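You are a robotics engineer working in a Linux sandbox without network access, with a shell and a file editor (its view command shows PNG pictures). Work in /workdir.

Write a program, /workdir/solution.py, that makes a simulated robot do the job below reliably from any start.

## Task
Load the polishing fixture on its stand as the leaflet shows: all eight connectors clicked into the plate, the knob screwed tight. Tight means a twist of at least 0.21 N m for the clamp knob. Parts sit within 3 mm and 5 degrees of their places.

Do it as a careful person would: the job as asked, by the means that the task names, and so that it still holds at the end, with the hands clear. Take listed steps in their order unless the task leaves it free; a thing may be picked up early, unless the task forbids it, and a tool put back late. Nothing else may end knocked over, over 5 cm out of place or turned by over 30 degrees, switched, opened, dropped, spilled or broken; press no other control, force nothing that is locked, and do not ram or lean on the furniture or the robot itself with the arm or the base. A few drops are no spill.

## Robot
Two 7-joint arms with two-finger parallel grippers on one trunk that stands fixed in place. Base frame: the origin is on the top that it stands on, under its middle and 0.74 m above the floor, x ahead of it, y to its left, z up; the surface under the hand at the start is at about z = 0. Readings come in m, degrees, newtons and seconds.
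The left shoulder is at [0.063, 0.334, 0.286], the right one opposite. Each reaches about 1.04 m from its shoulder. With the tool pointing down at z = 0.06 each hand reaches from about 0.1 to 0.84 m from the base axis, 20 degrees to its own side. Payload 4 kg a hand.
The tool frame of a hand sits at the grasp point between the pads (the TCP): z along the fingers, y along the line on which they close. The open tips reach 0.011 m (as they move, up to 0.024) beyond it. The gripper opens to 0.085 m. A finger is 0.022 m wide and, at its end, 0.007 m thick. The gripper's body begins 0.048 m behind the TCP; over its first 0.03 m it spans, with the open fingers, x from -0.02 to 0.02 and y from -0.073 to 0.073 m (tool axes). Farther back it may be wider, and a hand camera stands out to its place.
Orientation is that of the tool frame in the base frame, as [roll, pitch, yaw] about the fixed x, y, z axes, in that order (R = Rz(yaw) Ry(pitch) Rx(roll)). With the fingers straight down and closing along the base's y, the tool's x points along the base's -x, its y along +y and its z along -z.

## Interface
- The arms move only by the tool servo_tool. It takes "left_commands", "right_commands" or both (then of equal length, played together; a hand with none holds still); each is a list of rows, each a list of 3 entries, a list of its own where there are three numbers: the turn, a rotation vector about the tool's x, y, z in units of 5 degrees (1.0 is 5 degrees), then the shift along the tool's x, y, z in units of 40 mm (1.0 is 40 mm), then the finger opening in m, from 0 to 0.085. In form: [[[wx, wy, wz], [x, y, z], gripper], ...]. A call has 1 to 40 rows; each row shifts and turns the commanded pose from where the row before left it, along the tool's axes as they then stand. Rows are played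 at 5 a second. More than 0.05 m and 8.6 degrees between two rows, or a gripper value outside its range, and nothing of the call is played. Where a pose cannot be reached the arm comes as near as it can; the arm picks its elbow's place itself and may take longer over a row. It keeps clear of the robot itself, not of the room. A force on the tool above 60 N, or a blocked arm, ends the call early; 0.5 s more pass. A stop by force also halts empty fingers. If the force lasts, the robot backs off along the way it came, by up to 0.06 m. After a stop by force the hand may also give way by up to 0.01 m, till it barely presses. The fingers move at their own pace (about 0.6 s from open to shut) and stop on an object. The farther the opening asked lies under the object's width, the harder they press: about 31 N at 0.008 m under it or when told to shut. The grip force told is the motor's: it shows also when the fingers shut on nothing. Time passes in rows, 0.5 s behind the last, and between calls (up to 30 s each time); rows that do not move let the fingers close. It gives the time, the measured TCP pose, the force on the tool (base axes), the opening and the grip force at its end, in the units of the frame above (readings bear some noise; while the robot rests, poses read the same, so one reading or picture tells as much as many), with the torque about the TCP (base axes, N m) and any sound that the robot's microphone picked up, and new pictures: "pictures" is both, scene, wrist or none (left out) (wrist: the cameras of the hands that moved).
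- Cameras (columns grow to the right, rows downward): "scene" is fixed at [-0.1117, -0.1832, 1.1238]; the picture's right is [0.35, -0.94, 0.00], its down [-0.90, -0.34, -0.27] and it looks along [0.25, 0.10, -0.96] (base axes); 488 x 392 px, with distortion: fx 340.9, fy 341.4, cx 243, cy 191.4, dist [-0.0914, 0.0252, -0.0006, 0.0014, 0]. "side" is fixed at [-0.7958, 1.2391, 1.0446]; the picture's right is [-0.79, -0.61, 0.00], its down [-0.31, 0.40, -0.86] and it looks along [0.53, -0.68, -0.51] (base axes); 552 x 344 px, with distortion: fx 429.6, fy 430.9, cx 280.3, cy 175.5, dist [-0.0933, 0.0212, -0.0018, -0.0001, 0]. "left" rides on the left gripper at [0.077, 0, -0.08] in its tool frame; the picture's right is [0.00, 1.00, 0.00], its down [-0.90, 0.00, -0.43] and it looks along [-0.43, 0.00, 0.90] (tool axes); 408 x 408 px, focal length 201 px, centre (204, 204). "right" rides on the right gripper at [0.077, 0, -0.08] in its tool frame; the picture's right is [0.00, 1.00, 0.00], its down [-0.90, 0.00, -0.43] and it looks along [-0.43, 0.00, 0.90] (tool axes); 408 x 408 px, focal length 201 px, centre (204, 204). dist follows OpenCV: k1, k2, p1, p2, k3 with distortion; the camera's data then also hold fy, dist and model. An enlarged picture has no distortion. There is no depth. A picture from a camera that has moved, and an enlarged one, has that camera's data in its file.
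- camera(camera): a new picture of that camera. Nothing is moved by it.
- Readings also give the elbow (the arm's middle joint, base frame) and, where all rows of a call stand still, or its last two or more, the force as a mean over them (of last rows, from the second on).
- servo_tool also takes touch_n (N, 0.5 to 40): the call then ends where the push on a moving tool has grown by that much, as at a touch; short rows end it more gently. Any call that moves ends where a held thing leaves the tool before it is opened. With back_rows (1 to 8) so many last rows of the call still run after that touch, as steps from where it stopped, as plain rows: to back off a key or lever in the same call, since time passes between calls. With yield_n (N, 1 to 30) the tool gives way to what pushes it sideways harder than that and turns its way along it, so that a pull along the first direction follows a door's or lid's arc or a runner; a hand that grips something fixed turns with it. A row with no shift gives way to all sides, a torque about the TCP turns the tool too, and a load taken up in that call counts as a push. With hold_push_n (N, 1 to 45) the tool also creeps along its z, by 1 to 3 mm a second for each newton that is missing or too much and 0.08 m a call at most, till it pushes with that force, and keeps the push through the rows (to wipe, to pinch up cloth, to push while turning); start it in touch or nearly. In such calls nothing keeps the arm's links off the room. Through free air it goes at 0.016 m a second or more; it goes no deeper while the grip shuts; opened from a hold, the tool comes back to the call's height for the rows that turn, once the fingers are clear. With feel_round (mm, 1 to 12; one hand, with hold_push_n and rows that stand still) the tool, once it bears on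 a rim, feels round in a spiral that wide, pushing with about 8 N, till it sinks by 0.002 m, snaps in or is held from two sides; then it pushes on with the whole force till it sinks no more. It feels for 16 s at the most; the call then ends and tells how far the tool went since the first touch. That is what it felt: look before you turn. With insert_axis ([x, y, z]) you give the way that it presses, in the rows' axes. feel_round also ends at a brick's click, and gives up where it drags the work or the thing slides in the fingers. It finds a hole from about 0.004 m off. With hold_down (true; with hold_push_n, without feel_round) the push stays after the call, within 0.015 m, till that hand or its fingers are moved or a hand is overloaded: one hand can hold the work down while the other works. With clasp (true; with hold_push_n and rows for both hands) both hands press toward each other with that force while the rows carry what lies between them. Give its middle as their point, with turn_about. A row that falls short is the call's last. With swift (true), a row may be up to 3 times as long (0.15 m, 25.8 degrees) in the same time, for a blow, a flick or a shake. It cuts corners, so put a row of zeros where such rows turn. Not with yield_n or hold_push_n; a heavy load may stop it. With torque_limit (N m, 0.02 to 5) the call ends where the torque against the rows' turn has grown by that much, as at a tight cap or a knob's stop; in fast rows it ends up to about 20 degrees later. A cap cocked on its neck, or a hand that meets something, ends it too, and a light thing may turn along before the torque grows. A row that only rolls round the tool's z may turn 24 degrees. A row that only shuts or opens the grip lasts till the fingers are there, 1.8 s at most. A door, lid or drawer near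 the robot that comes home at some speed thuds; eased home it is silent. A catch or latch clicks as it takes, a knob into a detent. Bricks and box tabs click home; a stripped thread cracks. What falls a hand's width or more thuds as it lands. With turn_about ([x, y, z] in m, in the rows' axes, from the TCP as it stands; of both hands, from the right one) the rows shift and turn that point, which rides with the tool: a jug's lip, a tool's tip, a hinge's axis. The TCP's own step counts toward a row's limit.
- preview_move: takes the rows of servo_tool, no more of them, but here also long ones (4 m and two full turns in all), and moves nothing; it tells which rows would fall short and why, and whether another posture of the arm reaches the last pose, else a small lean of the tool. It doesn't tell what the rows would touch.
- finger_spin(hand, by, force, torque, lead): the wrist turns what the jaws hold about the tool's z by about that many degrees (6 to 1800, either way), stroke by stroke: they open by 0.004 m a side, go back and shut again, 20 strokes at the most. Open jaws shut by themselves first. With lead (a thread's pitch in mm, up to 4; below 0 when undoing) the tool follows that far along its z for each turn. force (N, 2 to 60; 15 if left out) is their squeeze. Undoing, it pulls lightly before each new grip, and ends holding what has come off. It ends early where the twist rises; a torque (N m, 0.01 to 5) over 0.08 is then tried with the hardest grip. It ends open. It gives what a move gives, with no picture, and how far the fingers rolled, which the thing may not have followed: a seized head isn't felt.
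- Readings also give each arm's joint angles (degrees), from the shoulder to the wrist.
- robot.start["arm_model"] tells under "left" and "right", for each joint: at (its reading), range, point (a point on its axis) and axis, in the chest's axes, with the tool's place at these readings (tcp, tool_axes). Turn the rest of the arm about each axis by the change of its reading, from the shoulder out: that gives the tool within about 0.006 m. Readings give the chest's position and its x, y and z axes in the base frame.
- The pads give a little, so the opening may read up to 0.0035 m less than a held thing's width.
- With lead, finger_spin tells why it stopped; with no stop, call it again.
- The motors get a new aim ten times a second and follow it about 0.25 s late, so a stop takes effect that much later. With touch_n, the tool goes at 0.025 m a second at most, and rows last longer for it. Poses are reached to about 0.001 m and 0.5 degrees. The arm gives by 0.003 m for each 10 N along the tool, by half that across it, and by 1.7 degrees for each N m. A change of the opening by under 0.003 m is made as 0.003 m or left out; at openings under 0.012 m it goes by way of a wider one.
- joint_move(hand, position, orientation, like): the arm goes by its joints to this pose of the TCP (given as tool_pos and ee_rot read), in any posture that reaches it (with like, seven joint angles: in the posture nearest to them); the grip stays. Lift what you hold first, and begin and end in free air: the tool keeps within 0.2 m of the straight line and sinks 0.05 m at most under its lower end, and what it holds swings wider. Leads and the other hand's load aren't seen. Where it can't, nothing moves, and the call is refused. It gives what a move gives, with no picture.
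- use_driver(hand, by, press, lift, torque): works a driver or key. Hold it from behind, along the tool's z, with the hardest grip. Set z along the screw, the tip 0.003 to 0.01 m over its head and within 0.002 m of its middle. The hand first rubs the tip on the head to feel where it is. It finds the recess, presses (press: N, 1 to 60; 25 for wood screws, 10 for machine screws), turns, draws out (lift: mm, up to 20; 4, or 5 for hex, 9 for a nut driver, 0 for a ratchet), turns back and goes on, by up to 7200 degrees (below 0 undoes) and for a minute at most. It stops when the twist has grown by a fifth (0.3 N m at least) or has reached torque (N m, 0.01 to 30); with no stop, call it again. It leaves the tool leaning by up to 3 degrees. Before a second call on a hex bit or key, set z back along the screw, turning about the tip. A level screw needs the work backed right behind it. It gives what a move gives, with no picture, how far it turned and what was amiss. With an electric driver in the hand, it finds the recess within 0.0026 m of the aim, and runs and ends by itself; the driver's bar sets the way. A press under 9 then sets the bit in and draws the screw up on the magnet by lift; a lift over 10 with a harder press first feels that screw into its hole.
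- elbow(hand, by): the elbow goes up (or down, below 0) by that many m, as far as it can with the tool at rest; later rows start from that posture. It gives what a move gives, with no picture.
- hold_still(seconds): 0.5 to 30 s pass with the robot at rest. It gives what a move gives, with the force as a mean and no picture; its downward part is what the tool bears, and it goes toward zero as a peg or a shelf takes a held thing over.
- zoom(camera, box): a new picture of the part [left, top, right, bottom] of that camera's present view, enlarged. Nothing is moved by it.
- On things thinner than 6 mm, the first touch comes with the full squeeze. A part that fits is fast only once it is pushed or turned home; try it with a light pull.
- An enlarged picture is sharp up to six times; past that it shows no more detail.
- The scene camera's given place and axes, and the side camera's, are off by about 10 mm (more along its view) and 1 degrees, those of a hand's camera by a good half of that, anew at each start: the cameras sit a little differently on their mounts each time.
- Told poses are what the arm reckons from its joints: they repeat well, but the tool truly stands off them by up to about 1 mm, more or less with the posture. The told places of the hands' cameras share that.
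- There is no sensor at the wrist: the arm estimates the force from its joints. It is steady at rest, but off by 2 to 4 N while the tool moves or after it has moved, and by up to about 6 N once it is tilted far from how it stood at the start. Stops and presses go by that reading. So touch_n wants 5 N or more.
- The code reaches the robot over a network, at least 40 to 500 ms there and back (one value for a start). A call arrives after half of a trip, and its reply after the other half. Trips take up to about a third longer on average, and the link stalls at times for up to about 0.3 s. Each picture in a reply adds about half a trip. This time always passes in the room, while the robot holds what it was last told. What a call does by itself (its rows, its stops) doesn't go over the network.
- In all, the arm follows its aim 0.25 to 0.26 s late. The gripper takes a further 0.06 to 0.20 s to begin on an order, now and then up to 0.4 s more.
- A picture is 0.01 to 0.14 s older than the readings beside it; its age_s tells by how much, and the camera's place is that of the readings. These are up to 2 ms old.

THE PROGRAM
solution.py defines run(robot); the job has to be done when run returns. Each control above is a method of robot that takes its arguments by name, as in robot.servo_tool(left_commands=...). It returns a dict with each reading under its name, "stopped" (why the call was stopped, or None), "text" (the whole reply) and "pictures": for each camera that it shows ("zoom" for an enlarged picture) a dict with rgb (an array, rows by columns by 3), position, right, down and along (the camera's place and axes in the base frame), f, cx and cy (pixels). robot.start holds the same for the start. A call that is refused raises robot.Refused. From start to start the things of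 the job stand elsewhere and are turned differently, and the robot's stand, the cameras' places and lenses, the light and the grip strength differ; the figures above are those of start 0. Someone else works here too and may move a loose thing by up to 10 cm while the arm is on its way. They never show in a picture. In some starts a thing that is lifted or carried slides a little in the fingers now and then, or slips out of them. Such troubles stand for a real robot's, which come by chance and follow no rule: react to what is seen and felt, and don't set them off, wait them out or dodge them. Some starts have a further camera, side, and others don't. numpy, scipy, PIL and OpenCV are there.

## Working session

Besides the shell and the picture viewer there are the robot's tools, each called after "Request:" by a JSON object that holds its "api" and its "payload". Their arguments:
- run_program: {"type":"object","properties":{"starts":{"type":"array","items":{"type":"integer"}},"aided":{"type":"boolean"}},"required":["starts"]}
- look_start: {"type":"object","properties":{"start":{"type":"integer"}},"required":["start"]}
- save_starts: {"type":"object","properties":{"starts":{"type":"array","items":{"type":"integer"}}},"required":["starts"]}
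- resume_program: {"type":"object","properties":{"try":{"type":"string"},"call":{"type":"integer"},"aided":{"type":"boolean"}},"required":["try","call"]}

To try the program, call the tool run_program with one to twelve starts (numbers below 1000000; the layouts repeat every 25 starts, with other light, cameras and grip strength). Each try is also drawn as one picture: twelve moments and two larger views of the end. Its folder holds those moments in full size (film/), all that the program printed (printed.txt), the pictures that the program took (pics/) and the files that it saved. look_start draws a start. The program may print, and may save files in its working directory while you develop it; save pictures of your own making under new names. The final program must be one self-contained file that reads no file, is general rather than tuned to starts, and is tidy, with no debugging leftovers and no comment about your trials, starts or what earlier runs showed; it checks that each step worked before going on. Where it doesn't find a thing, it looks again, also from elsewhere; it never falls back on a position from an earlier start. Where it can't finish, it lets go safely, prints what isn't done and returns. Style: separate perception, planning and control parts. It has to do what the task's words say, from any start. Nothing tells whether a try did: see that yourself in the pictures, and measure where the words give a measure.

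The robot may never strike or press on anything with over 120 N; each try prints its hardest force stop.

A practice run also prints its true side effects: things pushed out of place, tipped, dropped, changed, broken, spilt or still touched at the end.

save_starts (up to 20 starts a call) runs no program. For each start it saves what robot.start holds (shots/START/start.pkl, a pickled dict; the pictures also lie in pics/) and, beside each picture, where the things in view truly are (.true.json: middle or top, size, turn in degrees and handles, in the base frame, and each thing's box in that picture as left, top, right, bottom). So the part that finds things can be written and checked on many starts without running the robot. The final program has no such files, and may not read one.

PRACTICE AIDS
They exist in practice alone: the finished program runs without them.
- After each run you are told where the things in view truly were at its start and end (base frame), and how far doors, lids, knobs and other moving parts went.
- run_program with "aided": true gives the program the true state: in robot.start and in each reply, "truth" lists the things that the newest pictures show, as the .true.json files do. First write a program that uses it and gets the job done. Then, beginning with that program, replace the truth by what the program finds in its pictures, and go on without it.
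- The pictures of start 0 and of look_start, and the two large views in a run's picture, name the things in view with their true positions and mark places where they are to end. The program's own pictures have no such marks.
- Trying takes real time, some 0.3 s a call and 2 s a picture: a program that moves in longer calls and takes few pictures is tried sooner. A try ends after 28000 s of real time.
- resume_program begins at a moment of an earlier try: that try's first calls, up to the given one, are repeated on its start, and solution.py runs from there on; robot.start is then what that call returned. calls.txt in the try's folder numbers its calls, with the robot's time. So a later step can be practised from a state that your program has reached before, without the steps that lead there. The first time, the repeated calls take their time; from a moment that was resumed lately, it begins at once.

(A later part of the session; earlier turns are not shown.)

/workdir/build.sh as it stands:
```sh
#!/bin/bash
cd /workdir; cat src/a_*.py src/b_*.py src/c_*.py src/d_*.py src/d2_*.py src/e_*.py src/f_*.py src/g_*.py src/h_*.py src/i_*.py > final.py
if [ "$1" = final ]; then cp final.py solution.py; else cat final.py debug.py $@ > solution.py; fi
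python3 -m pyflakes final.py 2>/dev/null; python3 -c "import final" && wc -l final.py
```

```bash
cd /workdir && cat src/i_job.py debug.py
```

```text
# ======================================================================================================
# The job
# ======================================================================================================

STACK = {PLATE: 0.030, GUIDE: 0.058, LARGE_RING: 0.0865, SMALL_RING: 0.1005, KNOB: 0.1145}
SURE = 0.5


class Lookout:
    """Keeps the world up to date by taking views."""

    def __init__(self, robot, world, pilot):
        self.world, self.pilot, self.arms = world, pilot, pilot.planner.arms
        self.scene = Camera(robot, "scene")

    def is_free(self, pose, seeker):
        """Whether nothing else that is known lies at this place."""
        others = [thing for thing in self.world.things if thing is not seeker and thing.carrier is None]
        return not any(thing.kind.covers(apply(inverse(thing.pose), pose[:3, 3])) for thing in others)

    def search(self, camera, table, thing):
        """The pose at which an enlarged view confirms the thing on this map, or None."""
        for guess in table.guesses(thing.kind, 4, 0.5):
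            if self.is_free(guess, thing):
                fit = fit_on_table(camera.look(apply(guess, thing.kind.hull(15))), thing.kind, guess, any_yaw=True)
                if fit.score > SURE and fit.seen > 0.5:
                    return fit.pose
        return None

    def scan(self, camera, centre, reach):
        table = TableMap(camera.look(), centre, reach)
        for thing in [thing for thing in self.world.lost if thing.kind.outline]:
            pose = self.search(camera, table, thing)
            if pose is not None:
                self.world.find(thing, pose)

    def learn_bench(self):
        """Register the scene camera on the things found so far, and find the leaflet, the mat and the partition in it."""
        if not self.world.things:
            return
        self.scene.mount = self.scene.told
        drift, score = find_drift(self.scene.look(), [(thing.kind, thing.pose) for thing in self.world.things])
        if score < 0.4:
            return
        self.scene.mount = drift @ self.scene.told
        self.scan(self.scene, (0.25, -0.05), 0.7)
        view, stand = self.scene.look(), self.world.one(STAND)
        leaflet = max((fit_leaflet([view], guess, 20) for guess in guess_leaflet(view)), key=lambda fit: fit.score)
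        if stand and leaflet.score > 0.3:
            self.world.things.append(Thing(LEAFLET, leaflet.pose))
            self.world.mat = mat_corners(view)
            self.world.partition = find_partition(self.world.mat, bench_frame(stand.pose, leaflet.pose), leaflet.pose)

    def survey(self):
        self.world.lost += [Thing(kind, np.eye(4)) for kind in (STAND, HOLDER, HOLDER, PLATE, GUIDE, LARGE_RING, SMALL_RING, KNOB)]
        for arm in self.arms:
            arm.camera.calibrate()
            self.scan(arm.camera, (0.25, -0.05), 0.6)
        self.learn_bench()
        self.seek()

    def seek(self, near=None):
        """Look for what is lost: with both arms at rest, then from one place after another."""
        def done():
            return not self.world.lost and self.world.partition is not None

        spots = np.array([(x, y, 0) for x in (0.3, 0.05, 0.52) for y in (-0.1, 0.15, -0.35, 0.4, -0.58)])
        if near is not None:
            spots = np.vstack([near[:3, 3] * (1, 1, 0), spots[np.argsort(np.linalg.norm(spots - near[:3, 3], axis=1))]])
        for index, spot in enumerate(spots):
            if done():
                return
            try:
                if index == (0 if near is None else 1):
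                    for arm in self.arms:
                        self.pilot.rest(arm)
                    self.learn_bench() if self.world.partition is None else self.scan(self.scene, (0.25, -0.05), 0.7)
                viewpoint = not done() and self.pilot.planner.viewpoint(spot, self.pilot.busy)
                if viewpoint:
                    self.pilot.travel(*viewpoint)
                    self.scan(viewpoint[0].camera, spot, 0.3)
                    if self.world.partition is None:
                        self.learn_bench()
            except Setback as setback:
                print(f"While looking around, {setback}.")

    def track(self, view, thing):
        """Correct the place of a thing that should be where it was; tells whether it is, or None if it is hidden."""
        pose = upright(*thing.pose[:2, 3], 0 if thing.carrier is None else STACK[thing.kind], yaw_of(thing.pose))
        fit = fit_on_table(view, thing.kind, pose)
        if fit.seen < 0.12 and not view.shows(view.project(apply(pose, thing.kind.hull()))).all():
            return None
        if fit.score > SURE - 0.05:
            thing.put(fit.pose, thing.carrier)
        return fit.score > SURE - 0.05

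    def check_around(self, arm, centre):
        """Follow the loose things near the hand that somebody has moved; tells whether there were any."""
        view, moved = arm.camera.look(), False
        for thing in self.world.things:
            if thing.carrier is None and thing.kind not in (STAND, LEAFLET, CONNECTOR) and apart(thing.pose, centre) < 0.25:
                fit = fit_on_table(view, thing.kind, thing.pose)
                if fit.score < 0.4 and np.mean(view.shows(view.project(apply(thing.pose, thing.kind.hull())))) > 0.5:
                    pose = self.search(arm.camera, TableMap(view, thing.pose[:2, 3], 0.12 + thing.kind.radius), thing)
                    if pose is not None:
                        moved |= apart(pose, thing.pose) > 8 * MM
                        thing.put(pose)
        return moved

    def check_part(self, arm, part):
        """Measure a part that is about to be taken."""
        thing = part.carrier if part.kind is CONNECTOR and part.carrier else part
        if not self.track(arm.camera.look(apply(thing.pose, thing.kind.hull(10))), thing):
            self.world.lose(thing)
            raise Setback(f"the {thing.kind.name} isn't where it was")

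    def check_hold(self, arm, part, seat, height_known=False):
        """Measure the held part in the fingers, and what it is to be set on; tells whether the part has slid."""
        anchor = seat.carrier
        points = [apply(part.pose, part.kind.hull(12)), *([apply(anchor.pose, anchor.kind.hull(5))] if anchor else [])]
        view = arm.camera.look(np.vstack(points))
        fit = fit_held(view, part.kind, part.pose, height_known)
        slid = has_slid(part.pose, fit.pose)
        if fit.score > 0.35:
            part.put(fit.pose, arm)
        view.hide(apply(part.pose, part.kind.hull(2)))
        if anchor and self.track(view, anchor) is False and part.kind is CONNECTOR:
            raise Setback(f"the {anchor.kind.name} isn't in its place")
        return slid


ENTRIES = {PLATE: 10 * MM, CONNECTOR: 10 * MM, GUIDE: 67 * MM, LARGE_RING: 38.5 * MM, SMALL_RING: 24.5 * MM, KNOB: 10.5 * MM}
TOUCH = 9
HARDEST_PUSH = 48
KNOB_LEAD, KNOB_TORQUE = 1.25, 0.32


def tool_over(part, seat, height):
    """The tool's pose that holds the part this high over the seat, turned the nearest way that fits."""
    spin = yaw_of(inverse(seat.pose) @ part.pose)
    spin = part.kind.period * round(spin / part.kind.period) if part.kind.period else spin
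    return shifted(seat.pose @ upright(0, 0, 0, spin), height * UP) @ inverse(part.place)


class Handler:
    """Takes parts and sets them down."""

    def __init__(self, world, pilot, lookout):
        self.world, self.pilot, self.lookout = world, pilot, lookout
        self.held, self.height_in_doubt = None, False

    def descend(self, arm, stance, way):
        """Follow the way down but for its last pose, once the arm is known to reach that."""
        if not arm.can_reach(*way):
            arm.shunned.append(stance.joints)
            raise Setback(f"the {arm.side} arm can't come down in this posture")
        arm.move(*way[:-1])

    def lift_clear(self, arm, top):
        """Rise straight up, to the height of this pose."""
        arm.move(shifted(arm.aim, max(top[2, 3] - arm.aim[2, 3], 0) * UP))

    def pick(self, arm, stance):
        part, grip, grasp = stance.target, GRIPS[stance.target.kind], stance.grasp.pose
        self.pilot.travel(arm, stance.joints)
        if self.lookout.check_around(arm, part.pose):
            raise Setback("something was moved")
        self.lookout.check_part(arm, part)
        near = max(0.07 - part.pose[2, 3], (part.kind.size[2] + 8) * MM) - grip.tips * MM
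        arm.opening = grip.opening()
        above = shifted(part.pose @ grasp, rise_over(part.pose) * UP)
        self.descend(arm, stance, [above, shifted(part.pose @ grasp, near * UP), part.pose @ grasp])
        try:
            self.lookout.check_part(arm, part)
            goal = part.pose @ grasp
            arm.move(shifted(goal, near * UP), goal, step=0.005, touch_n=TOUCH)
            if arm.pose[2, 3] > goal[2, 3] + 2.5 * MM:
                arm.shunned.append(stance.joints)
                raise Setback(f"the fingers met something beside the {part.kind.name}")
            arm.set_fingers(0.0)
            if abs(arm.gap - grip.width(stance.grasp.yaw)) > 4 * MM:
                arm.set_fingers(grip.opening())
                raise Setback(f"the fingers didn't close on the {part.kind.name}")
            part.put(part.pose, arm)
            part.place[1, 3] = inverse(grasp)[1, 3]
            self.held, self.height_in_doubt = part, False
        finally:
            self.lift_clear(arm, above)

    def check_grip(self, arm):
        if self.held and arm.gap < 2 * MM:
            part, self.held = self.held, None
            part.put(part.pose)
            self.world.lose(part)
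            arm.set_fingers(GRIPS[part.kind].opening())
            raise Setback(f"the {part.kind.name} slipped out")

    def check_hold(self, arm, seat):
        self.check_grip(arm)
        if self.lookout.check_hold(arm, self.held, seat):
            self.height_in_doubt = True
            raise Setback(f"the {self.held.kind.name} has slid in the fingers")

    def place(self, arm, stance):
        part, seat = self.held, stance.target
        self.check_grip(arm)
        self.pilot.travel(arm, stance.joints)
        self.check_hold(arm, seat)
        entry = ENTRIES[part.kind] if seat.carrier else 0.0
        above = tool_over(part, seat, rise_over(seat.pose))
        self.descend(arm, stance, [above, tool_over(part, seat, entry + 14 * MM), tool_over(part, seat, 0)])
        try:
            self.check_hold(arm, seat)
            if part.kind is CONNECTOR and seat.carrier and self.height_in_doubt:
                self.gauge(arm, seat)
            goal = tool_over(part, seat, 0)
            arm.move(tool_over(part, seat, entry + 7 * MM), step=0.005)
            if seat.carrier is None:
                self.sink(arm, shifted(goal, -10 * MM * UP), TOUCH)
            elif part.kind is CONNECTOR:
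                self.click_in(arm, goal)
            elif part.kind is KNOB:
                self.screw_on(arm, goal)
            else:
                self.lower(arm, goal)
            arm.set_fingers(GRIPS[part.kind].opening())
            part.put(goal @ part.place, seat.carrier)
            self.held = None
        finally:
            self.lift_clear(arm, above)
        self.check_seat(arm, part)

    def sink(self, arm, goal, force):
        """Go straight down until the force is felt or the goal is passed; gives the height left."""
        arm.sink(arm.aim[2, 3] - goal[2, 3] + 5 * MM, force)
        self.check_grip(arm)
        return arm.pose[2, 3] - goal[2, 3]

    def gauge(self, arm, seat):
        """Touch the connector on the rim of its socket, to learn how low it hangs in the fingers."""
        part, hover, rim = self.held, arm.aim, seat.pose[2, 3] + ENTRIES[CONNECTOR]
        arm.move(shifted(tool_over(part, seat, 22 * MM), 4 * MM * hover[:3, 1]), step=0.005)
        self.sink(arm, tool_over(part, seat, 5 * MM), TOUCH - 2)
        if not arm.stopped:
            raise Setback("the connector doesn't touch its socket")
        part.put(at_height(arm.camera.pose[:3, 3], part.pose, rim), arm)
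        self.lift_clear(arm, tool_over(part, seat, 22 * MM))
        self.lookout.check_hold(arm, part, seat, height_known=True)
        self.height_in_doubt = False

    def lower(self, arm, goal):
        if self.sink(arm, goal, TOUCH) > 2.5 * MM:
            arm.feel_in(TOUCH)
            if self.sink(arm, goal, TOUCH + 3) > 2.5 * MM:
                raise Setback(f"the {self.held.kind.name} doesn't go down")

    def click_in(self, arm, goal):
        if self.sink(arm, goal, 12) > 7 * MM and "snap" not in arm.heard:
            arm.feel_in(12)
        if "snap" not in arm.heard and (arm.pose[2, 3] - goal[2, 3] > 7 * MM or apart(arm.pose, goal) > 3 * MM):
            self.height_in_doubt = True
            raise Setback("the connector doesn't find its socket")
        start, step = arm.pose, 5 * MM
        while "snap" not in arm.heard and arm.force[2] < HARDEST_PUSH and arm.pose[2, 3] > goal[2, 3] - 4 * MM and apart(arm.pose, start) < 3 * MM:
            arm.move(shifted(arm.aim, -step * UP), step=0.002)
            step = 2.5 * MM
            if arm.stopped:
                break
        clicked = "snap" in arm.heard
        self.lift_clear(arm, arm.pose)
        if not clicked:
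            self.height_in_doubt = True
            raise Setback("the connector doesn't click")

    def screw_on(self, arm, goal):
        self.sink(arm, goal, 6)
        for _ in range(4):
            arm.spin(1800, force=15, torque=KNOB_TORQUE, lead=KNOB_LEAD)
            if arm.stopped:
                break

    def check_seat(self, arm, part):
        view = arm.camera.look(apply(part.pose, part.kind.hull(10)))
        seen = shows_connector(view, part.pose) if part.kind is CONNECTOR else self.lookout.track(view, part)
        if seen is False:
            print(f"The {part.kind.name} isn't seen in its place.")


@dataclass
class Step:
    """A step of the leaflet: its parts, and the seats that they go into."""
    name: str
    parts: list
    seats: list

    def open_ends(self):
        """The parts and the seats that are still to be joined."""
        pairs = [(part, seat) for part in self.parts for seat in self.seats
                 if part.carrier is seat.carrier and apart(part.pose, seat.pose) < 10 * MM]
        joined = [one for pair in pairs for one in pair]
        return [part for part in self.parts if part not in joined], [seat for seat in self.seats if seat not in joined]


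def leaflet_steps(world):
    stand, plate, guide = world.one(STAND), world.one(PLATE), world.one(GUIDE)
    bench = inverse(bench_frame(stand.pose, world.one(LEAFLET).pose))
    far, near = sorted(world.all(HOLDER), key=lambda holder: -(bench @ holder.pose)[1, 3])

    def sockets(side):
        """The far or the near sockets, as the plate lies now."""
        seats = [Thing(CONNECTOR, frame((spot + 3 * UP) * MM), plate) for spot in SOCKET_SPOTS]
        return [seat for seat in seats if side * (bench @ seat.pose)[1, 3] > 0]

    def on(carrier, kind):
        return [Thing(kind, frame((STACK[kind] - STACK.get(carrier.kind, 0)) * UP), carrier)]

    far_ones, near_ones = world.on(far), world.on(near)
    yield Step("the plate on its stand", [plate], on(stand, PLATE))
    yield Step("the far four connectors", far_ones, sockets(1))
    yield Step("the near four connectors", near_ones, sockets(-1))
    yield Step("the boot guide", [guide], on(plate, GUIDE))
    for kind in (LARGE_RING, SMALL_RING, KNOB):
        yield Step(f"the {kind.name}", [world.one(kind)], on(guide, kind))


class Job:
    def __init__(self, robot):
        self.world, self.arms = World(), [Arm(robot, side) for side in ("left", "right")]
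        self.planner = Planner(self.world, self.arms)
        self.pilot = Pilot(self.planner)
        self.lookout = Lookout(robot, self.world, self.pilot)
        self.handler = Handler(self.world, self.pilot, self.lookout)

    def bring_one(self, parts, seats):
        """Bring one of the parts into one of the seats, or to a free spot on its way there."""
        arm, handler = self.pilot.busy, self.handler
        handler.check_grip(arm)
        if handler.held:
            stance = self.planner.onward(arm, handler.held, seats)
            if not stance:
                raise Setback(f"there is no place for the {handler.held.kind.name}")
            return handler.place(arm, stance)
        if self.world.lost:
            self.lookout.seek(self.world.lost[0].pose)
        if self.world.lost:
            raise Failure(f"the {self.world.lost[0].kind.name} isn't found")
        transfer = self.planner.next_transfer(parts, seats, arm)
        if not transfer:
            raise Setback(f"no grasp brings the {parts[0].kind.name} on")
        handler.pick(transfer.arm, transfer.pick)
        handler.place(transfer.arm, transfer.place)

    def work_through(self, step):
        tries = 0
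        while (ends := step.open_ends())[1]:
            try:
                self.bring_one(*ends)
            except Setback as setback:
                print(f"Setback: {setback}.")
            tries += 1
            if len(step.open_ends()[1]) < len(ends[1]):
                tries = 0
                for arm in self.arms:
                    arm.shunned.clear()
            elif tries > MOST_TRIES:
                raise Failure(f"{step.name} didn't work out")

    def run(self):
        world = self.world
        self.lookout.survey()
        for holder in world.all(HOLDER):
            world.things += [Thing(CONNECTOR, frame((spot + 8 * UP) * MM), holder) for spot in SLOT_SPOTS]
        for step in leaflet_steps(world):
            self.work_through(step)
        self.pilot.rest(self.pilot.busy)


MOST_TRIES = 8


class Failure(Exception):
    """The job can't go on."""


def run(robot):
    try:
        Job(robot).run()
    except (Setback, Failure) as failure:
        print(f"Not done: {failure}.")


# ---- practice only ----
import pickle, traceback, time
np.set_printoptions(precision=2, suppress=True, linewidth=200)
_F = open("debug.txt", "w"); _LOG = []; _N = dict(calls=0, t=0.0, pics=0); _print = print
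def _say(*a): _print(f"[{_N['calls']} t{_N['t']:.0f}]", *a, file=_F); _F.flush()
def print(*a): _say("PRINT", *a); _print(*a)
def _d(P): return f"{P[:3,3]/MM} y{yaw_of(P):.1f} l{turn_vector(P[:3,:3]@turning((0,0,-yaw_of(P))))[:2]}"
class _Robot:
    def __init__(s, r): s._r = r; s.start = r.start; s.Refused = r.Refused
    def __getattr__(s, name):
        def call(**k):
            _N["calls"] += 1
            try: r = getattr(s._r, name)(**k)
            except s.Refused as e: _say("REFUSED", name, e); raise
            _N["t"] = r.get("t", _N["t"])
            side = k.get("hand") or next((x[:-9] for x in k if x.endswith("_commands")), None)
            if name == "preview_move":
                if "fall short" in r["text"]: _say("preview", r["text"][:400])
            elif side:
                extra = [l for l in r["text"].split("\n") if not l.startswith(("left_", "right_", "chest", "t:", "right joints allow", "left joints allow"))]
                opt = {a: b for a, b in k.items() if a not in ("hand", "position", "orientation", "like", "pictures", "insert_axis") and not a.endswith("_commands")}
                e = f" dq{np.abs(np.array(r[side+'_joint angles'])-k['like']).max():.0f} q{np.array(r[side+'_joint angles']).round()}" if name == "joint_move" else ""
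                _say(f"  {name[:5]} {side[0]} {opt or ''} {np.array(r[side+'_tool_pos'])*1e3} F{np.array(r[side+'_force'])} g{r[side+'_finger_gap']*1e3:.1f}{e}", (r["stopped"] or "").split("; the commanded")[0].replace("the force on the tool changed by as much as was asked", "TOUCH").split("hand): ")[-1], [l for l in extra if not l.startswith("stopped in row")] or "", f"T{r[side+'_torque']}" if name == "finger_spin" else "")
            return r
        return call
def _wrap(owner, name, after=None, before=None):
    f = owner[name] if isinstance(owner, dict) else getattr(owner, name)
    def g(*a, **k):
        if before: before(*a, **k)
        r = f(*a, **k)
        if after: after(r, *a, **k)
        return r
    if isinstance(owner, dict): owner[name] = g
    else: setattr(owner, name, g)
def _view(v, cam, pic):
    _N["pics"] += 1; v.n = _N["pics"]
    _LOG.append(dict(n=v.n, call=_N["calls"], cam=cam.name, pose=v.pose, tool=v.tool, gap=v.gap, fits=[],
                     pic={k: x for k, x in pic.items() if k != "rgb"}, jpg=cv2.imencode(".png", pic["rgb"][..., ::-1])[1].tobytes()))
_wrap(Camera, "view", _view)
def _fit(tag):
    def after(f, view, kind, pose, *a, **k):
        _LOG[view.n - 1]["fits"].append((tag, kind.name, pose, f.pose, f.score))
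        if tag == "held": _say(f"  held#{view.n} {kind.name} d{(inverse(view.tool)@f.pose)[:3,3]/MM-(inverse(view.tool)@pose)[:3,3]/MM} r{turn_vector(view.tool[:3,:3].T@f.pose[:3,:3]@pose[:3,:3].T@view.tool[:3,:3])} s{f.score:.2f}/{f.seen:.2f} at {f.pose[:3,3]/MM}")
        elif view.focal[0] > 205 and view.distortion is None or f.score < .5: _say(f"  fit#{view.n} {kind.name} {f.pose[:3,3]/MM} d{(f.pose[:3,3]-pose[:3,3])/MM} y{yaw_of(f.pose):.1f} s{f.score:.2f}/{f.seen:.2f}")
    return after
_wrap(globals(), "fit_on_table", _fit("table")); _wrap(globals(), "fit_held", _fit("held"))
_wrap(globals(), "find_mount", lambda r, *a: _say("mount", round(r[1], 2), (r[0][:3, 3] - SIGHT_LINE[:3, 3]) / MM))
_wrap(globals(), "find_drift", lambda r, *a: _say("drift", round(r[1], 2)))
_wrap(Lookout, "survey", lambda r, s: _say("WORLD", [(t.kind.name, t.pose[:2, 3].round(3).tolist(), round(yaw_of(t.pose))) for t in s.world.things], "LOST", [t.kind.name for t in s.world.lost]))
def _save(): pickle.dump(_LOG, open("log.pkl", "wb"))
_wrap(Handler, "pick", before=lambda s, arm, st: _say("PICK", st.target.kind.name, arm.side, f"y{st.grasp.yaw} t{st.grasp.tilt} c{st.cost:.0f}", st.target.pose[:3, 3] / MM))
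_wrap(Handler, "place", before=lambda s, arm, st: _say("PLACE", st.target.kind.name, arm.side, f"y{st.grasp.yaw} t{st.grasp.tilt} c{st.cost:.0f}", st.target.pose[:3, 3] / MM, "" if st.target.carrier else "STAGE"))
_run = run
def run(robot):
    try: _run(_Robot(robot))
    except Exception: print(traceback.format_exc())
    finally: _save(); _print("end", _N)
```

```bash
cd /workdir && ./build.sh
```

```text
1816 final.py
```

Request:
{"api": "run_program", "payload": {"starts": [0,1,2,3,4,6]}}

```text
start 0: the program ran to its end; ended at 587 s after 327 calls; force stops 0; side effects: none; picture: runs/016_start0/film.png
truly, at the start (base frame, m): polishing plate middle [0.221, 0.239, 0.047], turned 32.0 degrees; boot guide middle [0.197, 0.452, 0.015], turned -12.0 degrees; large ring weight middle [0.296, -0.411, 0.007], turned -36.0 degrees; small ring weight middle [0.011, -0.189, 0.007], turned -132.0 degrees; cured connector middle [0.213, -0.131, 0.036], turned -86.0 degrees; cured connector middle [0.216, -0.173, 0.036], turned -86.0 degrees; cured connector middle [0.219, -0.215, 0.036], turned -86.0 degrees; cured connector middle [0.221, -0.257, 0.036], turned -86.0 degrees; cured connector middle [0.341, -0.121, 0.036], turned -112.0 degrees; cured connector middle [0.326, -0.16, 0.036], turned -112.0 degrees; cured connector middle [0.31, -0.199, 0.036], turned -112.0 degrees; cured connector middle [0.295, -0.238, 0.036], turned -112.0 degrees; clamp knob middle [0.121, -0.059, 0.009], turned -91.0 degrees; leaflet middle [0.509, -0.003, 0.133], turned -93.0 degrees; far connector holder middle [0.318, -0.179, 0.009], turned -112.0 degrees; near connector holder middle [0.217, -0.194, 0.009], turned -86.0 degrees
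truly, at the end (base frame, m): polishing plate middle [0.255, 0.0, 0.077], turned 91.0 degrees; boot guide middle [0.255, 0.001, 0.073], turned -133.0 degrees; large ring weight middle [0.255, 0.0, 0.094], turned 26.0 degrees; small ring weight middle [0.255, 0.0, 0.108], turned -85.0 degrees; cured connector middle [0.238, -0.045, 0.061], turned -88.0 degrees; cured connector middle [0.21, 0.018, 0.061], turned 91.0 degrees; cured connector middle [0.236, 0.044, 0.061], turned -88.0 degrees; cured connector middle [0.211, -0.019, 0.061], turned -89.0 degrees; cured connector middle [0.275, -0.044, 0.061], turned -88.0 degrees; cured connector middle [0.272, 0.045, 0.061], turned -88.0 degrees; cured connector middle [0.299, 0.02, 0.061], turned -88.0 degrees; cured connector middle [0.3, -0.017, 0.061], turned -89.0 degrees; clamp knob middle [0.255, 0.0, 0.124], turned -62.0 degrees
end {'calls': 327, 't': 587.3, 'pics': 99}

start 1: the program ran to its end; ended at 156 s after 143 calls; force stops 0; side effects: wp plug6 is still touched; picture: runs/016_start1/film.png
truly, at the start (base frame, m): polishing plate middle [0.119, 0.171, 0.047], turned 111.0 degrees; boot guide middle [0.324, 0.43, 0.015], turned 37.0 degrees; large ring weight middle [0.483, -0.337, 0.007], turned -121.0 degrees; small ring weight middle [0.315, -0.25, 0.007], turned 28.0 degrees; cured connector middle [0.081, -0.048, 0.036], turned -80.0 degrees; cured connector middle [0.088, -0.089, 0.036], turned -80.0 degrees; cured connector middle [0.096, -0.13, 0.036], turned -80.0 degrees; cured connector middle [0.24, -0.183, 0.036], turned -110.0 degrees; cured connector middle [0.225, -0.222, 0.036], turned -110.0 degrees; cured connector middle [0.21, -0.262, 0.036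], turned -110.0 degrees; cured connector middle [0.196, -0.301, 0.036], turned -110.0 degrees; clamp knob middle [0.349, 0.291, 0.009], turned -122.0 degrees; leaflet middle [0.475, 0.031, 0.133], turned -92.0 degrees; far connector holder middle [0.218, -0.242, 0.009], turned -110.0 degrees
truly, at the end (base frame, m): polishing plate middle [0.254, 0.007, 0.163], turned 89.0 degrees; boot guide middle [0.324, 0.43, 0.015], turned 37.0 degrees; large ring weight middle [0.483, -0.337, 0.007], turned -121.0 degrees; small ring weight middle [0.315, -0.25, 0.007], turned 28.0 degrees; cured connector middle [0.081, -0.048, 0.036], turned -80.0 degrees; cured connector middle [0.088, -0.089, 0.036], turned -80.0 degrees; cured connector middle [0.096, -0.13, 0.036], turned -80.0 degrees; cured connector middle [0.103, -0.172, 0.036], turned -80.0 degrees; cured connector middle [0.299, -0.017, 0.156], turned -91.0 degrees; cured connector middle [0.299, 0.017, 0.142], turned -91.0 degrees; cured connector middle [0.273, -0.042, 0.169], turned -91.0 degrees; cured connector middle [0.196, -0.301, 0.036], turned -110.0 degrees; clamp knob middle [0.349, 0.291, 0.009], turned -122.0 degrees; leaflet middle [0.475, 0.031, 0.133], turned -92.0 degrees; near connector holder middle [0.092, -0.11, 0.009], turned -80.0 degrees; far connector holder middle [0.218, -0.242, 0.009], turned -110.0 degrees
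Setback: the polishing plate isn't where it was.
Setback: the connector has slid in the fingers.
Setback: the connector doesn't click.
Setback: the polishing plate isn't in its place.
Setback: the polishing plate isn't in its place.
Setback: the polishing plate isn't in its place.
Setback: the polishing plate isn't in its place.
Setback: the polishing plate isn't in its place.
Setback: the polishing plate isn't in its place.
Setback: the polishing plate isn't in its place.
Setback: the polishing plate isn't in its place.
Not done: the far four connectors didn't work out.
end {'calls': 143, 't': 154.3, 'pics': 58}

start 2: the program ran to its end; ended at 817 s after 379 calls; force stops 0; side effects: none; picture: runs/016_start2/film.png
truly, at the start (base frame, m): polishing plate middle [0.054, -0.143, 0.047], turned 136.0 degrees; boot guide middle [-0.168, -0.096, 0.015], turned -99.0 degrees; large ring weight middle [0.371, -0.517, 0.007], turned 156.0 degrees; small ring weight middle [0.652, -0.332, 0.007], turned 144.0 degrees; cured connector middle [0.185, -0.364, 0.036], turned -25.0 degrees; cured connector middle [0.223, -0.382, 0.036], turned -25.0 degrees; cured connector middle [0.261, -0.4, 0.036], turned -25.0 degrees; cured connector middle [0.299, -0.418, 0.036], turned -25.0 degrees; cured connector middle [0.365, -0.379, 0.036], turned -19.0 degrees; cured connector middle [0.404, -0.392, 0.036], turned -19.0 degrees; cured connector middle [0.444, -0.406, 0.036], turned -19.0 degrees; cured connector middle [0.484, -0.419, 0.036], turned -19.0 degrees; clamp knob middle [0.358, -0.218, 0.009], turned -92.0 degrees; leaflet middle [0.461, -0.048, 0.133], turned -37.0 degrees; far connector holder middle [0.424, -0.399, 0.009], turned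 -19.0 degrees; near connector holder middle [0.242, -0.391, 0.009], turned -25.0 degrees
truly, at the end (base frame, m): polishing plate middle [0.251, -0.244, 0.077], turned 136.0 degrees; boot guide middle [0.251, -0.243, 0.073], turned 91.0 degrees; large ring weight middle [0.251, -0.243, 0.094], turned -174.0 degrees; small ring weight middle [0.251, -0.244, 0.108], turned 175.0 degrees; cured connector middle [0.234, -0.289, 0.061], turned 136.0 degrees; cured connector middle [0.207, -0.263, 0.061], turned -45.0 degrees; cured connector middle [0.27, -0.288, 0.061], turned -43.0 degrees; cured connector middle [0.206, -0.226, 0.061], turned 136.0 degrees; cured connector middle [0.295, -0.225, 0.061], turned -44.0 degrees; cured connector middle [0.232, -0.2, 0.061], turned 136.0 degrees; cured connector middle [0.296, -0.261, 0.061], turned -44.0 degrees; cured connector middle [0.268, -0.199, 0.061], turned 136.0 degrees; clamp knob middle [0.251, -0.244, 0.124], turned -112.0 degrees
Setback: the left arm has no free path.
Setback: the left arm has no free path.
Setback: the connector has slid in the fingers.
Setback: the connector doesn't find its socket.
Setback: the connector has slid in the fingers.
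Setback: the connector doesn't find its socket.
Setback: the connector has slid in the fingers.
Setback: a joint move was refused: it found no way there; nothing moved.
Setback: the right arm has no free path.
Setback: a joint move was refused: it found no way there; nothing moved.
end {'calls': 379, 't': 817.0, 'pics': 111}

start 3: the program ran to its end; ended at 612 s after 314 calls; force stops 0; side effects: none; picture: runs/016_start3/film.png
truly, at the start (base frame, m): polishing plate middle [0.213, 0.188, 0.047], turned 156.0 degrees; boot guide middle [0.264, 0.451, 0.015], turned 110.0 degrees; large ring weight middle [0.281, -0.431, 0.007], turned 53.0 degrees; small ring weight middle [0.486, -0.26, 0.007], turned -78.0 degrees; cured connector middle [0.161, -0.05, 0.036], turned -86.0 degrees; cured connector middle [0.164, -0.092, 0.036], turned -86.0 degrees; cured connector middle [0.167, -0.134, 0.036], turned -86.0 degrees; cured connector middle [0.323, -0.126, 0.036], turned -88.0 degrees; cured connector middle [0.325, -0.168, 0.036], turned -88.0 degrees; cured connector middle [0.326, -0.21, 0.036], turned -88.0 degrees; cured connector middle [0.328, -0.252, 0.036], turned -88.0 degrees; clamp knob middle [0.339, 0.158, 0.009], turned -15.0 degrees; leaflet middle [0.492, 0.058, 0.133], turned -88.0 degrees; far connector holder middle [0.326, -0.189, 0.009], turned -88.0 degrees; near connector holder middle [0.166, -0.113, 0.009], turned -86.0 degrees
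truly, at the end (base frame, m): polishing plate middle [0.255, 0.0, 0.077], turned 89.0 degrees; boot guide middle [0.255, 0.0, 0.073], turned 89.0 degrees; large ring weight middle [0.255, 0.001, 0.094], turned 67.0 degrees; small ring weight middle [0.256, 0.0, 0.108], turned 12.0 degrees; cured connector middle [0.236, -0.044, 0.061], turned -91.0 degrees; cured connector middle [0.211, -0.018, 0.061], turned -90.0 degrees; cured connector middle [0.211, 0.019, 0.061], turned 90.0 degrees; cured connector middle [0.273, -0.044, 0.061], turned -90.0 degrees; cured connector middle [0.274, 0.044, 0.061], turned -90.0 degrees; cured connector middle [0.3, 0.018, 0.061], turned -91.0 degrees; clamp knob middle [0.255, 0.0, 0.124], turned -65.0 degrees
end {'calls': 314, 't': 611.8, 'pics': 96}

start 4: the program ran to its end; ended at 141 s after 104 calls; force stops 0; side effects: wp plug5 is still touched; picture: runs/016_start4/film.png
truly, at the start (base frame, m): polishing plate middle [0.022, 0.171, 0.047], turned -97.0 degrees; boot guide middle [0.282, 0.462, 0.015], turned 66.0 degrees; large ring weight middle [0.193, -0.336, 0.007], turned 32.0 degrees; small ring weight middle [0.312, -0.123, 0.007], turned 96.0 degrees; cured connector middle [0.068, -0.065, 0.036], turned -82.0 degrees; cured connector middle [0.073, -0.106, 0.036], turned -82.0 degrees; cured connector middle [0.079, -0.148, 0.036], turned -82.0 degrees; cured connector middle [0.084, -0.189, 0.036], turned -82.0 degrees; cured connector middle [0.192, -0.094, 0.036], turned -70.0 degrees; cured connector middle [0.206, -0.134, 0.036], turned -70.0 degrees; cured connector middle [0.221, -0.173, 0.036], turned -70.0 degrees; cured connector middle [0.235, -0.212, 0.036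], turned -70.0 degrees; clamp knob middle [0.218, 0.197, 0.009], turned 152.0 degrees; leaflet middle [0.481, -0.004, 0.133], turned -84.0 degrees; far connector holder middle [0.214, -0.153, 0.009], turned -70.0 degrees
truly, at the end (base frame, m): polishing plate middle [0.203, 0.043, 0.162], turned -89.0 degrees; boot guide middle [0.282, 0.462, 0.015], turned 66.0 degrees; large ring weight middle [0.193, -0.336, 0.007], turned 32.0 degrees; small ring weight middle [0.312, -0.123, 0.007], turned 96.0 degrees; cured connector middle [0.068, -0.065, 0.036], turned -82.0 degrees; cured connector middle [0.073, -0.106, 0.036], turned -82.0 degrees; cured connector middle [0.079, -0.148, 0.036], turned -82.0 degrees; cured connector middle [0.084, -0.189, 0.036], turned -82.0 degrees; cured connector middle [0.224, 0.011, 0.128], turned -88.0 degrees; cured connector middle [0.222, 0.091, 0.173], turned -89.0 degrees; cured connector middle [0.221, -0.173, 0.036], turned -70.0 degrees; cured connector middle [0.235, -0.212, 0.036], turned -70.0 degrees; clamp knob middle [0.218, 0.197, 0.009], turned 152.0 degrees; leaflet middle [0.481, -0.004, 0.133], turned -84.0 degrees; far connector holder middle [0.214, -0.153, 0.009], turned -70.0 degrees; near connector holder middle [0.076, -0.127, 0.009], turned -82.0 degrees
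Setback: the connector doesn't click.
Setback: the polishing plate isn't in its place.
Setback: the polishing plate isn't in its place.
Setback: the polishing plate isn't in its place.
Setback: the polishing plate isn't in its place.
Setback: the polishing plate isn't in its place.
Setback: the polishing plate isn't in its place.
Setback: the polishing plate isn't in its place.
Setback: the polishing plate isn't in its place.
Not done: the far four connectors didn't work out.
end {'calls': 104, 't': 136.2, 'pics': 56}

start 6: the program ran to its end; ended at 638 s after 355 calls; force stops 0; side effects: none; picture: runs/016_start6/film.png
truly, at the start (base frame, m): polishing plate middle [0.13, 0.156, 0.047], turned 132.0 degrees; boot guide middle [0.246, 0.357, 0.015], turned -15.0 degrees; large ring weight middle [0.208, -0.377, 0.007], turned -161.0 degrees; small ring weight middle [0.363, -0.374, 0.007], turned -147.0 degrees; cured connector middle [0.161, -0.044, 0.036], turned -88.0 degrees; cured connector middle [0.163, -0.086, 0.036], turned -88.0 degrees; cured connector middle [0.164, -0.128, 0.036], turned -88.0 degrees; cured connector middle [0.165, -0.17, 0.036], turned -88.0 degrees; cured connector middle [0.232, -0.13, 0.036], turned -84.0 degrees; cured connector middle [0.237, -0.172, 0.036], turned -84.0 degrees; cured connector middle [0.241, -0.214, 0.036], turned -84.0 degrees; cured connector middle [0.246, -0.255, 0.036], turned -84.0 degrees; clamp knob middle [0.361, 0.319, 0.009], turned 71.0 degrees; leaflet middle [0.501, -0.012, 0.133], turned -79.0 degrees; far connector holder middle [0.239, -0.193, 0.009], turned -84.0 degrees
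truly, at the end (base frame, m): polishing plate middle [0.255, 0.0, 0.077], turned 90.0 degrees; boot guide middle [0.255, 0.0, 0.073], turned 0.0 degrees; large ring weight middle [0.255, -0.001, 0.094], turned 169.0 degrees; small ring weight middle [0.255, -0.001, 0.108], turned -103.0 degrees; cured connector middle [0.236, -0.044, 0.061], turned -90.0 degrees; cured connector middle [0.273, -0.045, 0.061], turned -91.0 degrees; cured connector middle [0.274, 0.044, 0.061], turned -90.0 degrees; cured connector middle [0.299, -0.019, 0.061], turned -90.0 degrees; cured connector middle [0.299, 0.018, 0.061], turned -91.0 degrees; clamp knob middle [0.255, 0.0, 0.124], turned -46.0 degrees
Setback: the connector has slid in the fingers.
Setback: the connector has slid in the fingers.
Setback: the connector holder isn't where it was.
Setback: the connector has slid in the fingers.
end {'calls': 355, 't': 637.7, 'pics': 115}
```

```bash
cd /workdir && ls runs | tail -8 && grep -n "PICK\|PLACE\|PRINT" runs/016_start4/debug.txt | cut -c1-160 | head -20; awk 'NR>=60' runs/016_start4/debug.txt | cut -c1-220 | sed -n 1,75p
```

```text
014_start3
015_start3
016_start0
016_start1
016_start2
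016_start3
016_start4
016_start6
28:[34 t40] PICK polishing plate right y300 t0 c4 [ 23.75 171.14   0.04]
36:[43 t58] PLACE polishing plate right y300 t0 c0 [206.18  49.61  29.27] 
48:[53 t72] PICK connector right y0 t0 c1 [193.56 -94.18   7.81]
57:[62 t89] PLACE connector right y0 t0 c4 [222.56   5.51  33.97] 
69:[73 t103] PICK connector right y0 t-15 c0 [ 206.72 -133.63    7.79]
77:[82 t117] PLACE connector right y0 t-15 c0 [222.59  94.39  33.14] 
93:[96 t136] PRINT Setback: the connector doesn't click.
94:[96 t136] PLACE connector right y0 t0 c0 [223.18  93.25  33.23] 
97:[97 t136] PRINT Setback: the polishing plate isn't in its place.
98:[97 t136] PLACE connector right y0 t0 c0 [223.18  93.25  33.23] 
101:[98 t136] PRINT Setback: the polishing plate isn't in its place.
102:[98 t136] PLACE connector right y0 t0 c0 [223.18  93.25  33.23] 
105:[99 t136] PRINT Setback: the polishing plate isn't in its place.
106:[99 t136] PLACE connector right y0 t0 c0 [223.18  93.25  33.23] 
109:[100 t136] PRINT Setback: the polishing plate isn't in its place.
110:[100 t136] PLACE connector right y0 t0 c0 [223.18  93.25  33.23] 
113:[101 t136] PRINT Setback: the polishing plate isn't in its place.
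114:[101 t136] PLACE connector right y0 t0 c0 [223.18  93.25  33.23] 
117:[102 t136] PRINT Setback: the polishing plate isn't in its place.
118:[102 t136] PLACE connector right y0 t0 c0 [223.18  93.25  33.23] 
[64 t91]   fit#41 polishing plate [204.25  49.65  30.45] d[ 0.14 -0.17  0.45] y89.9 s1.00/1.09
[66 t94]   servo r  [222.6   4.5  97.4] F[-0.2 -0.7 -0.5] g8.0   
[67 t94]   held#42 connector d[ 0.54 -0.01 -0.  ] r[ 0.   -0.   -0.02] s0.64/0.56 at [222.37   5.32  56.89]
[67 t94]   fit#42 polishing plate [204.32  50.    30.14] d[0.07 0.35 0.14] y90.1 s0.94/1.02
[68 t96]   servo r  [222.7   4.4  90.3] F[0.6 0.4 0.6] g8.0   
[69 t98]   servo r {'touch_n': 12} [223.1   4.8  73.1] F[-0.4  1.3  1.1] g8.0 TOUCH ['heard: snap'] 
[70 t100]   servo r  [223.1   4.8  73.1] F[-0.4  1.   0.8] g8.0   
[71 t101]   servo r  [223.1   4.8  73.1] F[-0.5  0.8  0.5] g16.8   
[72 t103]   servo r  [222.4   4.1 186.1] F[ 0.9  0.5 -1.1] g16.8   
[73 t103] PICK connector right y0 t-15 c0 [ 206.72 -133.63    7.79]
[74 t106]   joint r  [ 206.4 -133.8  187.1] F[ 1.   0.1 -1.2] g16.8 dq1 q[ 48.  10. -21. 124.  16.  59.  32.]   
[76 t106]   fit#45 connector holder [ 213.87 -154.06    0.02] d[-0.12 -0.73  0.02] y110.3 s0.89/1.00
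[78 t109]   servo r  [ 206.  -133.2   96.9] F[-0.1  0.2 -1.4] g16.8   
[79 t109]   fit#46 connector holder [ 213.79 -153.35   -0.23] d[-0.09  0.72 -0.23] y110.3 s0.84/0.91
[80 t113]   servo r {'touch_n': 9} [ 206.3 -132.6   50.3] F[ 0.   0.5 -0.6] g16.8   
[81 t114]   servo r  [ 206.3 -132.6   50.3] F[ 0.1  0.6 -0.5] g8.0   
[82 t117]   servo r  [ 206.  -132.6  187. ] F[-0.7  0.7 -1.9] g8.0   
[82 t117] PLACE connector right y0 t-15 c0 [222.59  94.39  33.14] 
[83 t120]   joint r  [222.4  94.6 187.2] F[ 0.3  0.2 -1.1] g8.0 dq1 q[71. 36. -1. 80.  6. 78. 16.]   
[84 t120]   held#47 connector d[ 0.01 -0.04 -0.  ] r[-0.17  0.   -0.06] s0.74/0.72 at [222.44  93.63 144.67]
[84 t120]   fit#47 polishing plate [204.8   48.46  30.83] d[ 0.48 -1.54  0.83] y89.9 s0.93/0.92
[86 t123]   servo r  [223.2  93.4  99.9] F[ 0.7  0.8 -0.5] g8.0   
[87 t123]   held#48 connector d[-0.11  0.02  0.03] r[ 0.1 -0.   0. ] s0.71/0.65 at [223.25  92.32  57.37]
[87 t123]   fit#48 polishing plate [204.8   48.91  30.23] d[0.   0.45 0.23] y90.0 s1.00/0.61
[88 t125]   servo r  [222.7  94.6  92.5] F[ 0.5  1.7 -0.5] g8.0   
[89 t127]   servo r {'touch_n': 12} [223.1  94.6  80.4] F[-0.5  0.2 -0.4] g8.0 TOUCH  
[90 t128]   servo r  [223.1  94.6  80.4] F[-1.3 -2.   8.1] g8.0   
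[91 t129]   servo r  [223.1  94.7  80.3] F[-1.7 -3.3 14. ] g8.0   
[92 t131]   servo r  [223.4  95.7  78.7] F[-1.4 -1.6 15.5] g8.0   
[93 t132]   servo r  [223.6  96.2  78.1] F[-1.1 -1.2 18.3] g8.0   
[94 t133]   servo r  [223.8  97.7  76.7] F[-0.5 -0.2 20.3] g8.0   
[95 t134]   servo r  [223.2  96.1  78.5] F[0.4 3.1 2.6] g8.0   
[96 t136]   servo r  [222.4  94.1 187.9] F[-0.2  0.5 -6.2] g8.0   
[96 t136] PRINT Setback: the connector doesn't click.
[96 t136] PLACE connector right y0 t0 c0 [223.18  93.25  33.23] 
[97 t136]   held#49 connector d[-0.28  0.31 -2.62] r[-0.07  1.5   0.14] s0.62/0.67 at [222.83  93.63 147.97]
[97 t136]   fit#49 polishing plate [203.63  49.21  29.92] d[-1.17  0.31 -0.08] y89.7 s0.07/0.96
[97 t136] PRINT Setback: the polishing plate isn't in its place.
[97 t136] PLACE connector right y0 t0 c0 [223.18  93.25  33.23] 
[98 t136]   held#50 connector d[ 0.03  0.01 -0.01] r[-0.16 -0.    0.1 ] s0.62/0.67 at [222.84  93.66 147.97]
[98 t136]   fit#50 polishing plate [202.36  50.67  29.88] d[-2.45  1.76 -0.12] y90.9 s0.09/0.97
[98 t136] PRINT Setback: the polishing plate isn't in its place.
[98 t136] PLACE connector right y0 t0 c0 [223.18  93.25  33.23] 
[99 t136]   held#51 connector d[-0.01  0.07  0.  ] r[-0.13 -0.    0.12] s0.62/0.67 at [222.91  93.65 147.97]
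[99 t136]   fit#51 polishing plate [203.95  48.58  29.84] d[-0.86 -0.33 -0.16] y91.1 s0.05/0.95
[99 t136] PRINT Setback: the polishing plate isn't in its place.
[99 t136] PLACE connector right y0 t0 c0 [223.18  93.25  33.23] 
[100 t136]   held#52 connector d[ 0.02  0.01 -0.01] r[-0.12 -0.    0.12] s0.59/0.67 at [222.92  93.67 147.97]
[100 t136]   fit#52 polishing plate [203.11  50.49  29.94] d[-1.69  1.58 -0.06] y92.3 s0.07/0.95
[100 t136] PRINT Setback: the polishing plate isn't in its place.
[100 t136] PLACE connector right y0 t0 c0 [223.18  93.25  33.23] 
[101 t136]   held#53 connector d[-0.02 -0.03  0.01] r[ 0.06 -0.    0.08] s0.67/0.67 at [222.89  93.65 147.97]
[101 t136]   fit#53 polishing plate [202.26  50.75  29.87] d[-2.54  1.84 -0.13] y90.6 s0.08/0.96
[101 t136] PRINT Setback: the polishing plate isn't in its place.
[101 t136] PLACE connector right y0 t0 c0 [223.18  93.25  33.23] 
[102 t136]   held#54 connector d[-0.   -0.01  0.  ] r[ 0.05 -0.    0.06] s0.62/0.67 at [222.88  93.65 147.97]
[102 t136]   fit#54 polishing plate [202.78  50.38  29.98] d[-2.02  1.48 -0.02] y91.8 s0.06/0.95
[102 t136] PRINT Setback: the polishing plate isn't in its place.
[102 t136] PLACE connector right y0 t0 c0 [223.18  93.25  33.23] 
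[103 t136]   held#55 connector d[ 0. -0. -0.] r[ 0.02 -0.    0.08] s0.62/0.67 at [222.88  93.65 147.97]
[103 t136]   fit#55 polishing plate [203.02  49.69  29.99] d[-1.78  0.79 -0.01] y92.4 s0.07/0.95
[103 t136] PRINT Setback: the polishing plate isn't in its place.
[103 t136] PLACE connector right y0 t0 c0 [223.18  93.25  33.23] 
[104 t136]   held#56 connector d[ 0.   -0.03 -0.  ] r[ 0.07 -0.    0.04] s0.62/0.67 at [222.86  93.65 147.97]
[104 t136]   fit#56 polishing plate [202.82  48.06  30.04] d[-1.98 -0.84  0.04] y92.2 s0.08/0.95
[104 t136] PRINT Setback: the polishing plate isn't in its place.
[104 t136] PRINT Not done: the far four connectors didn't work out.
```

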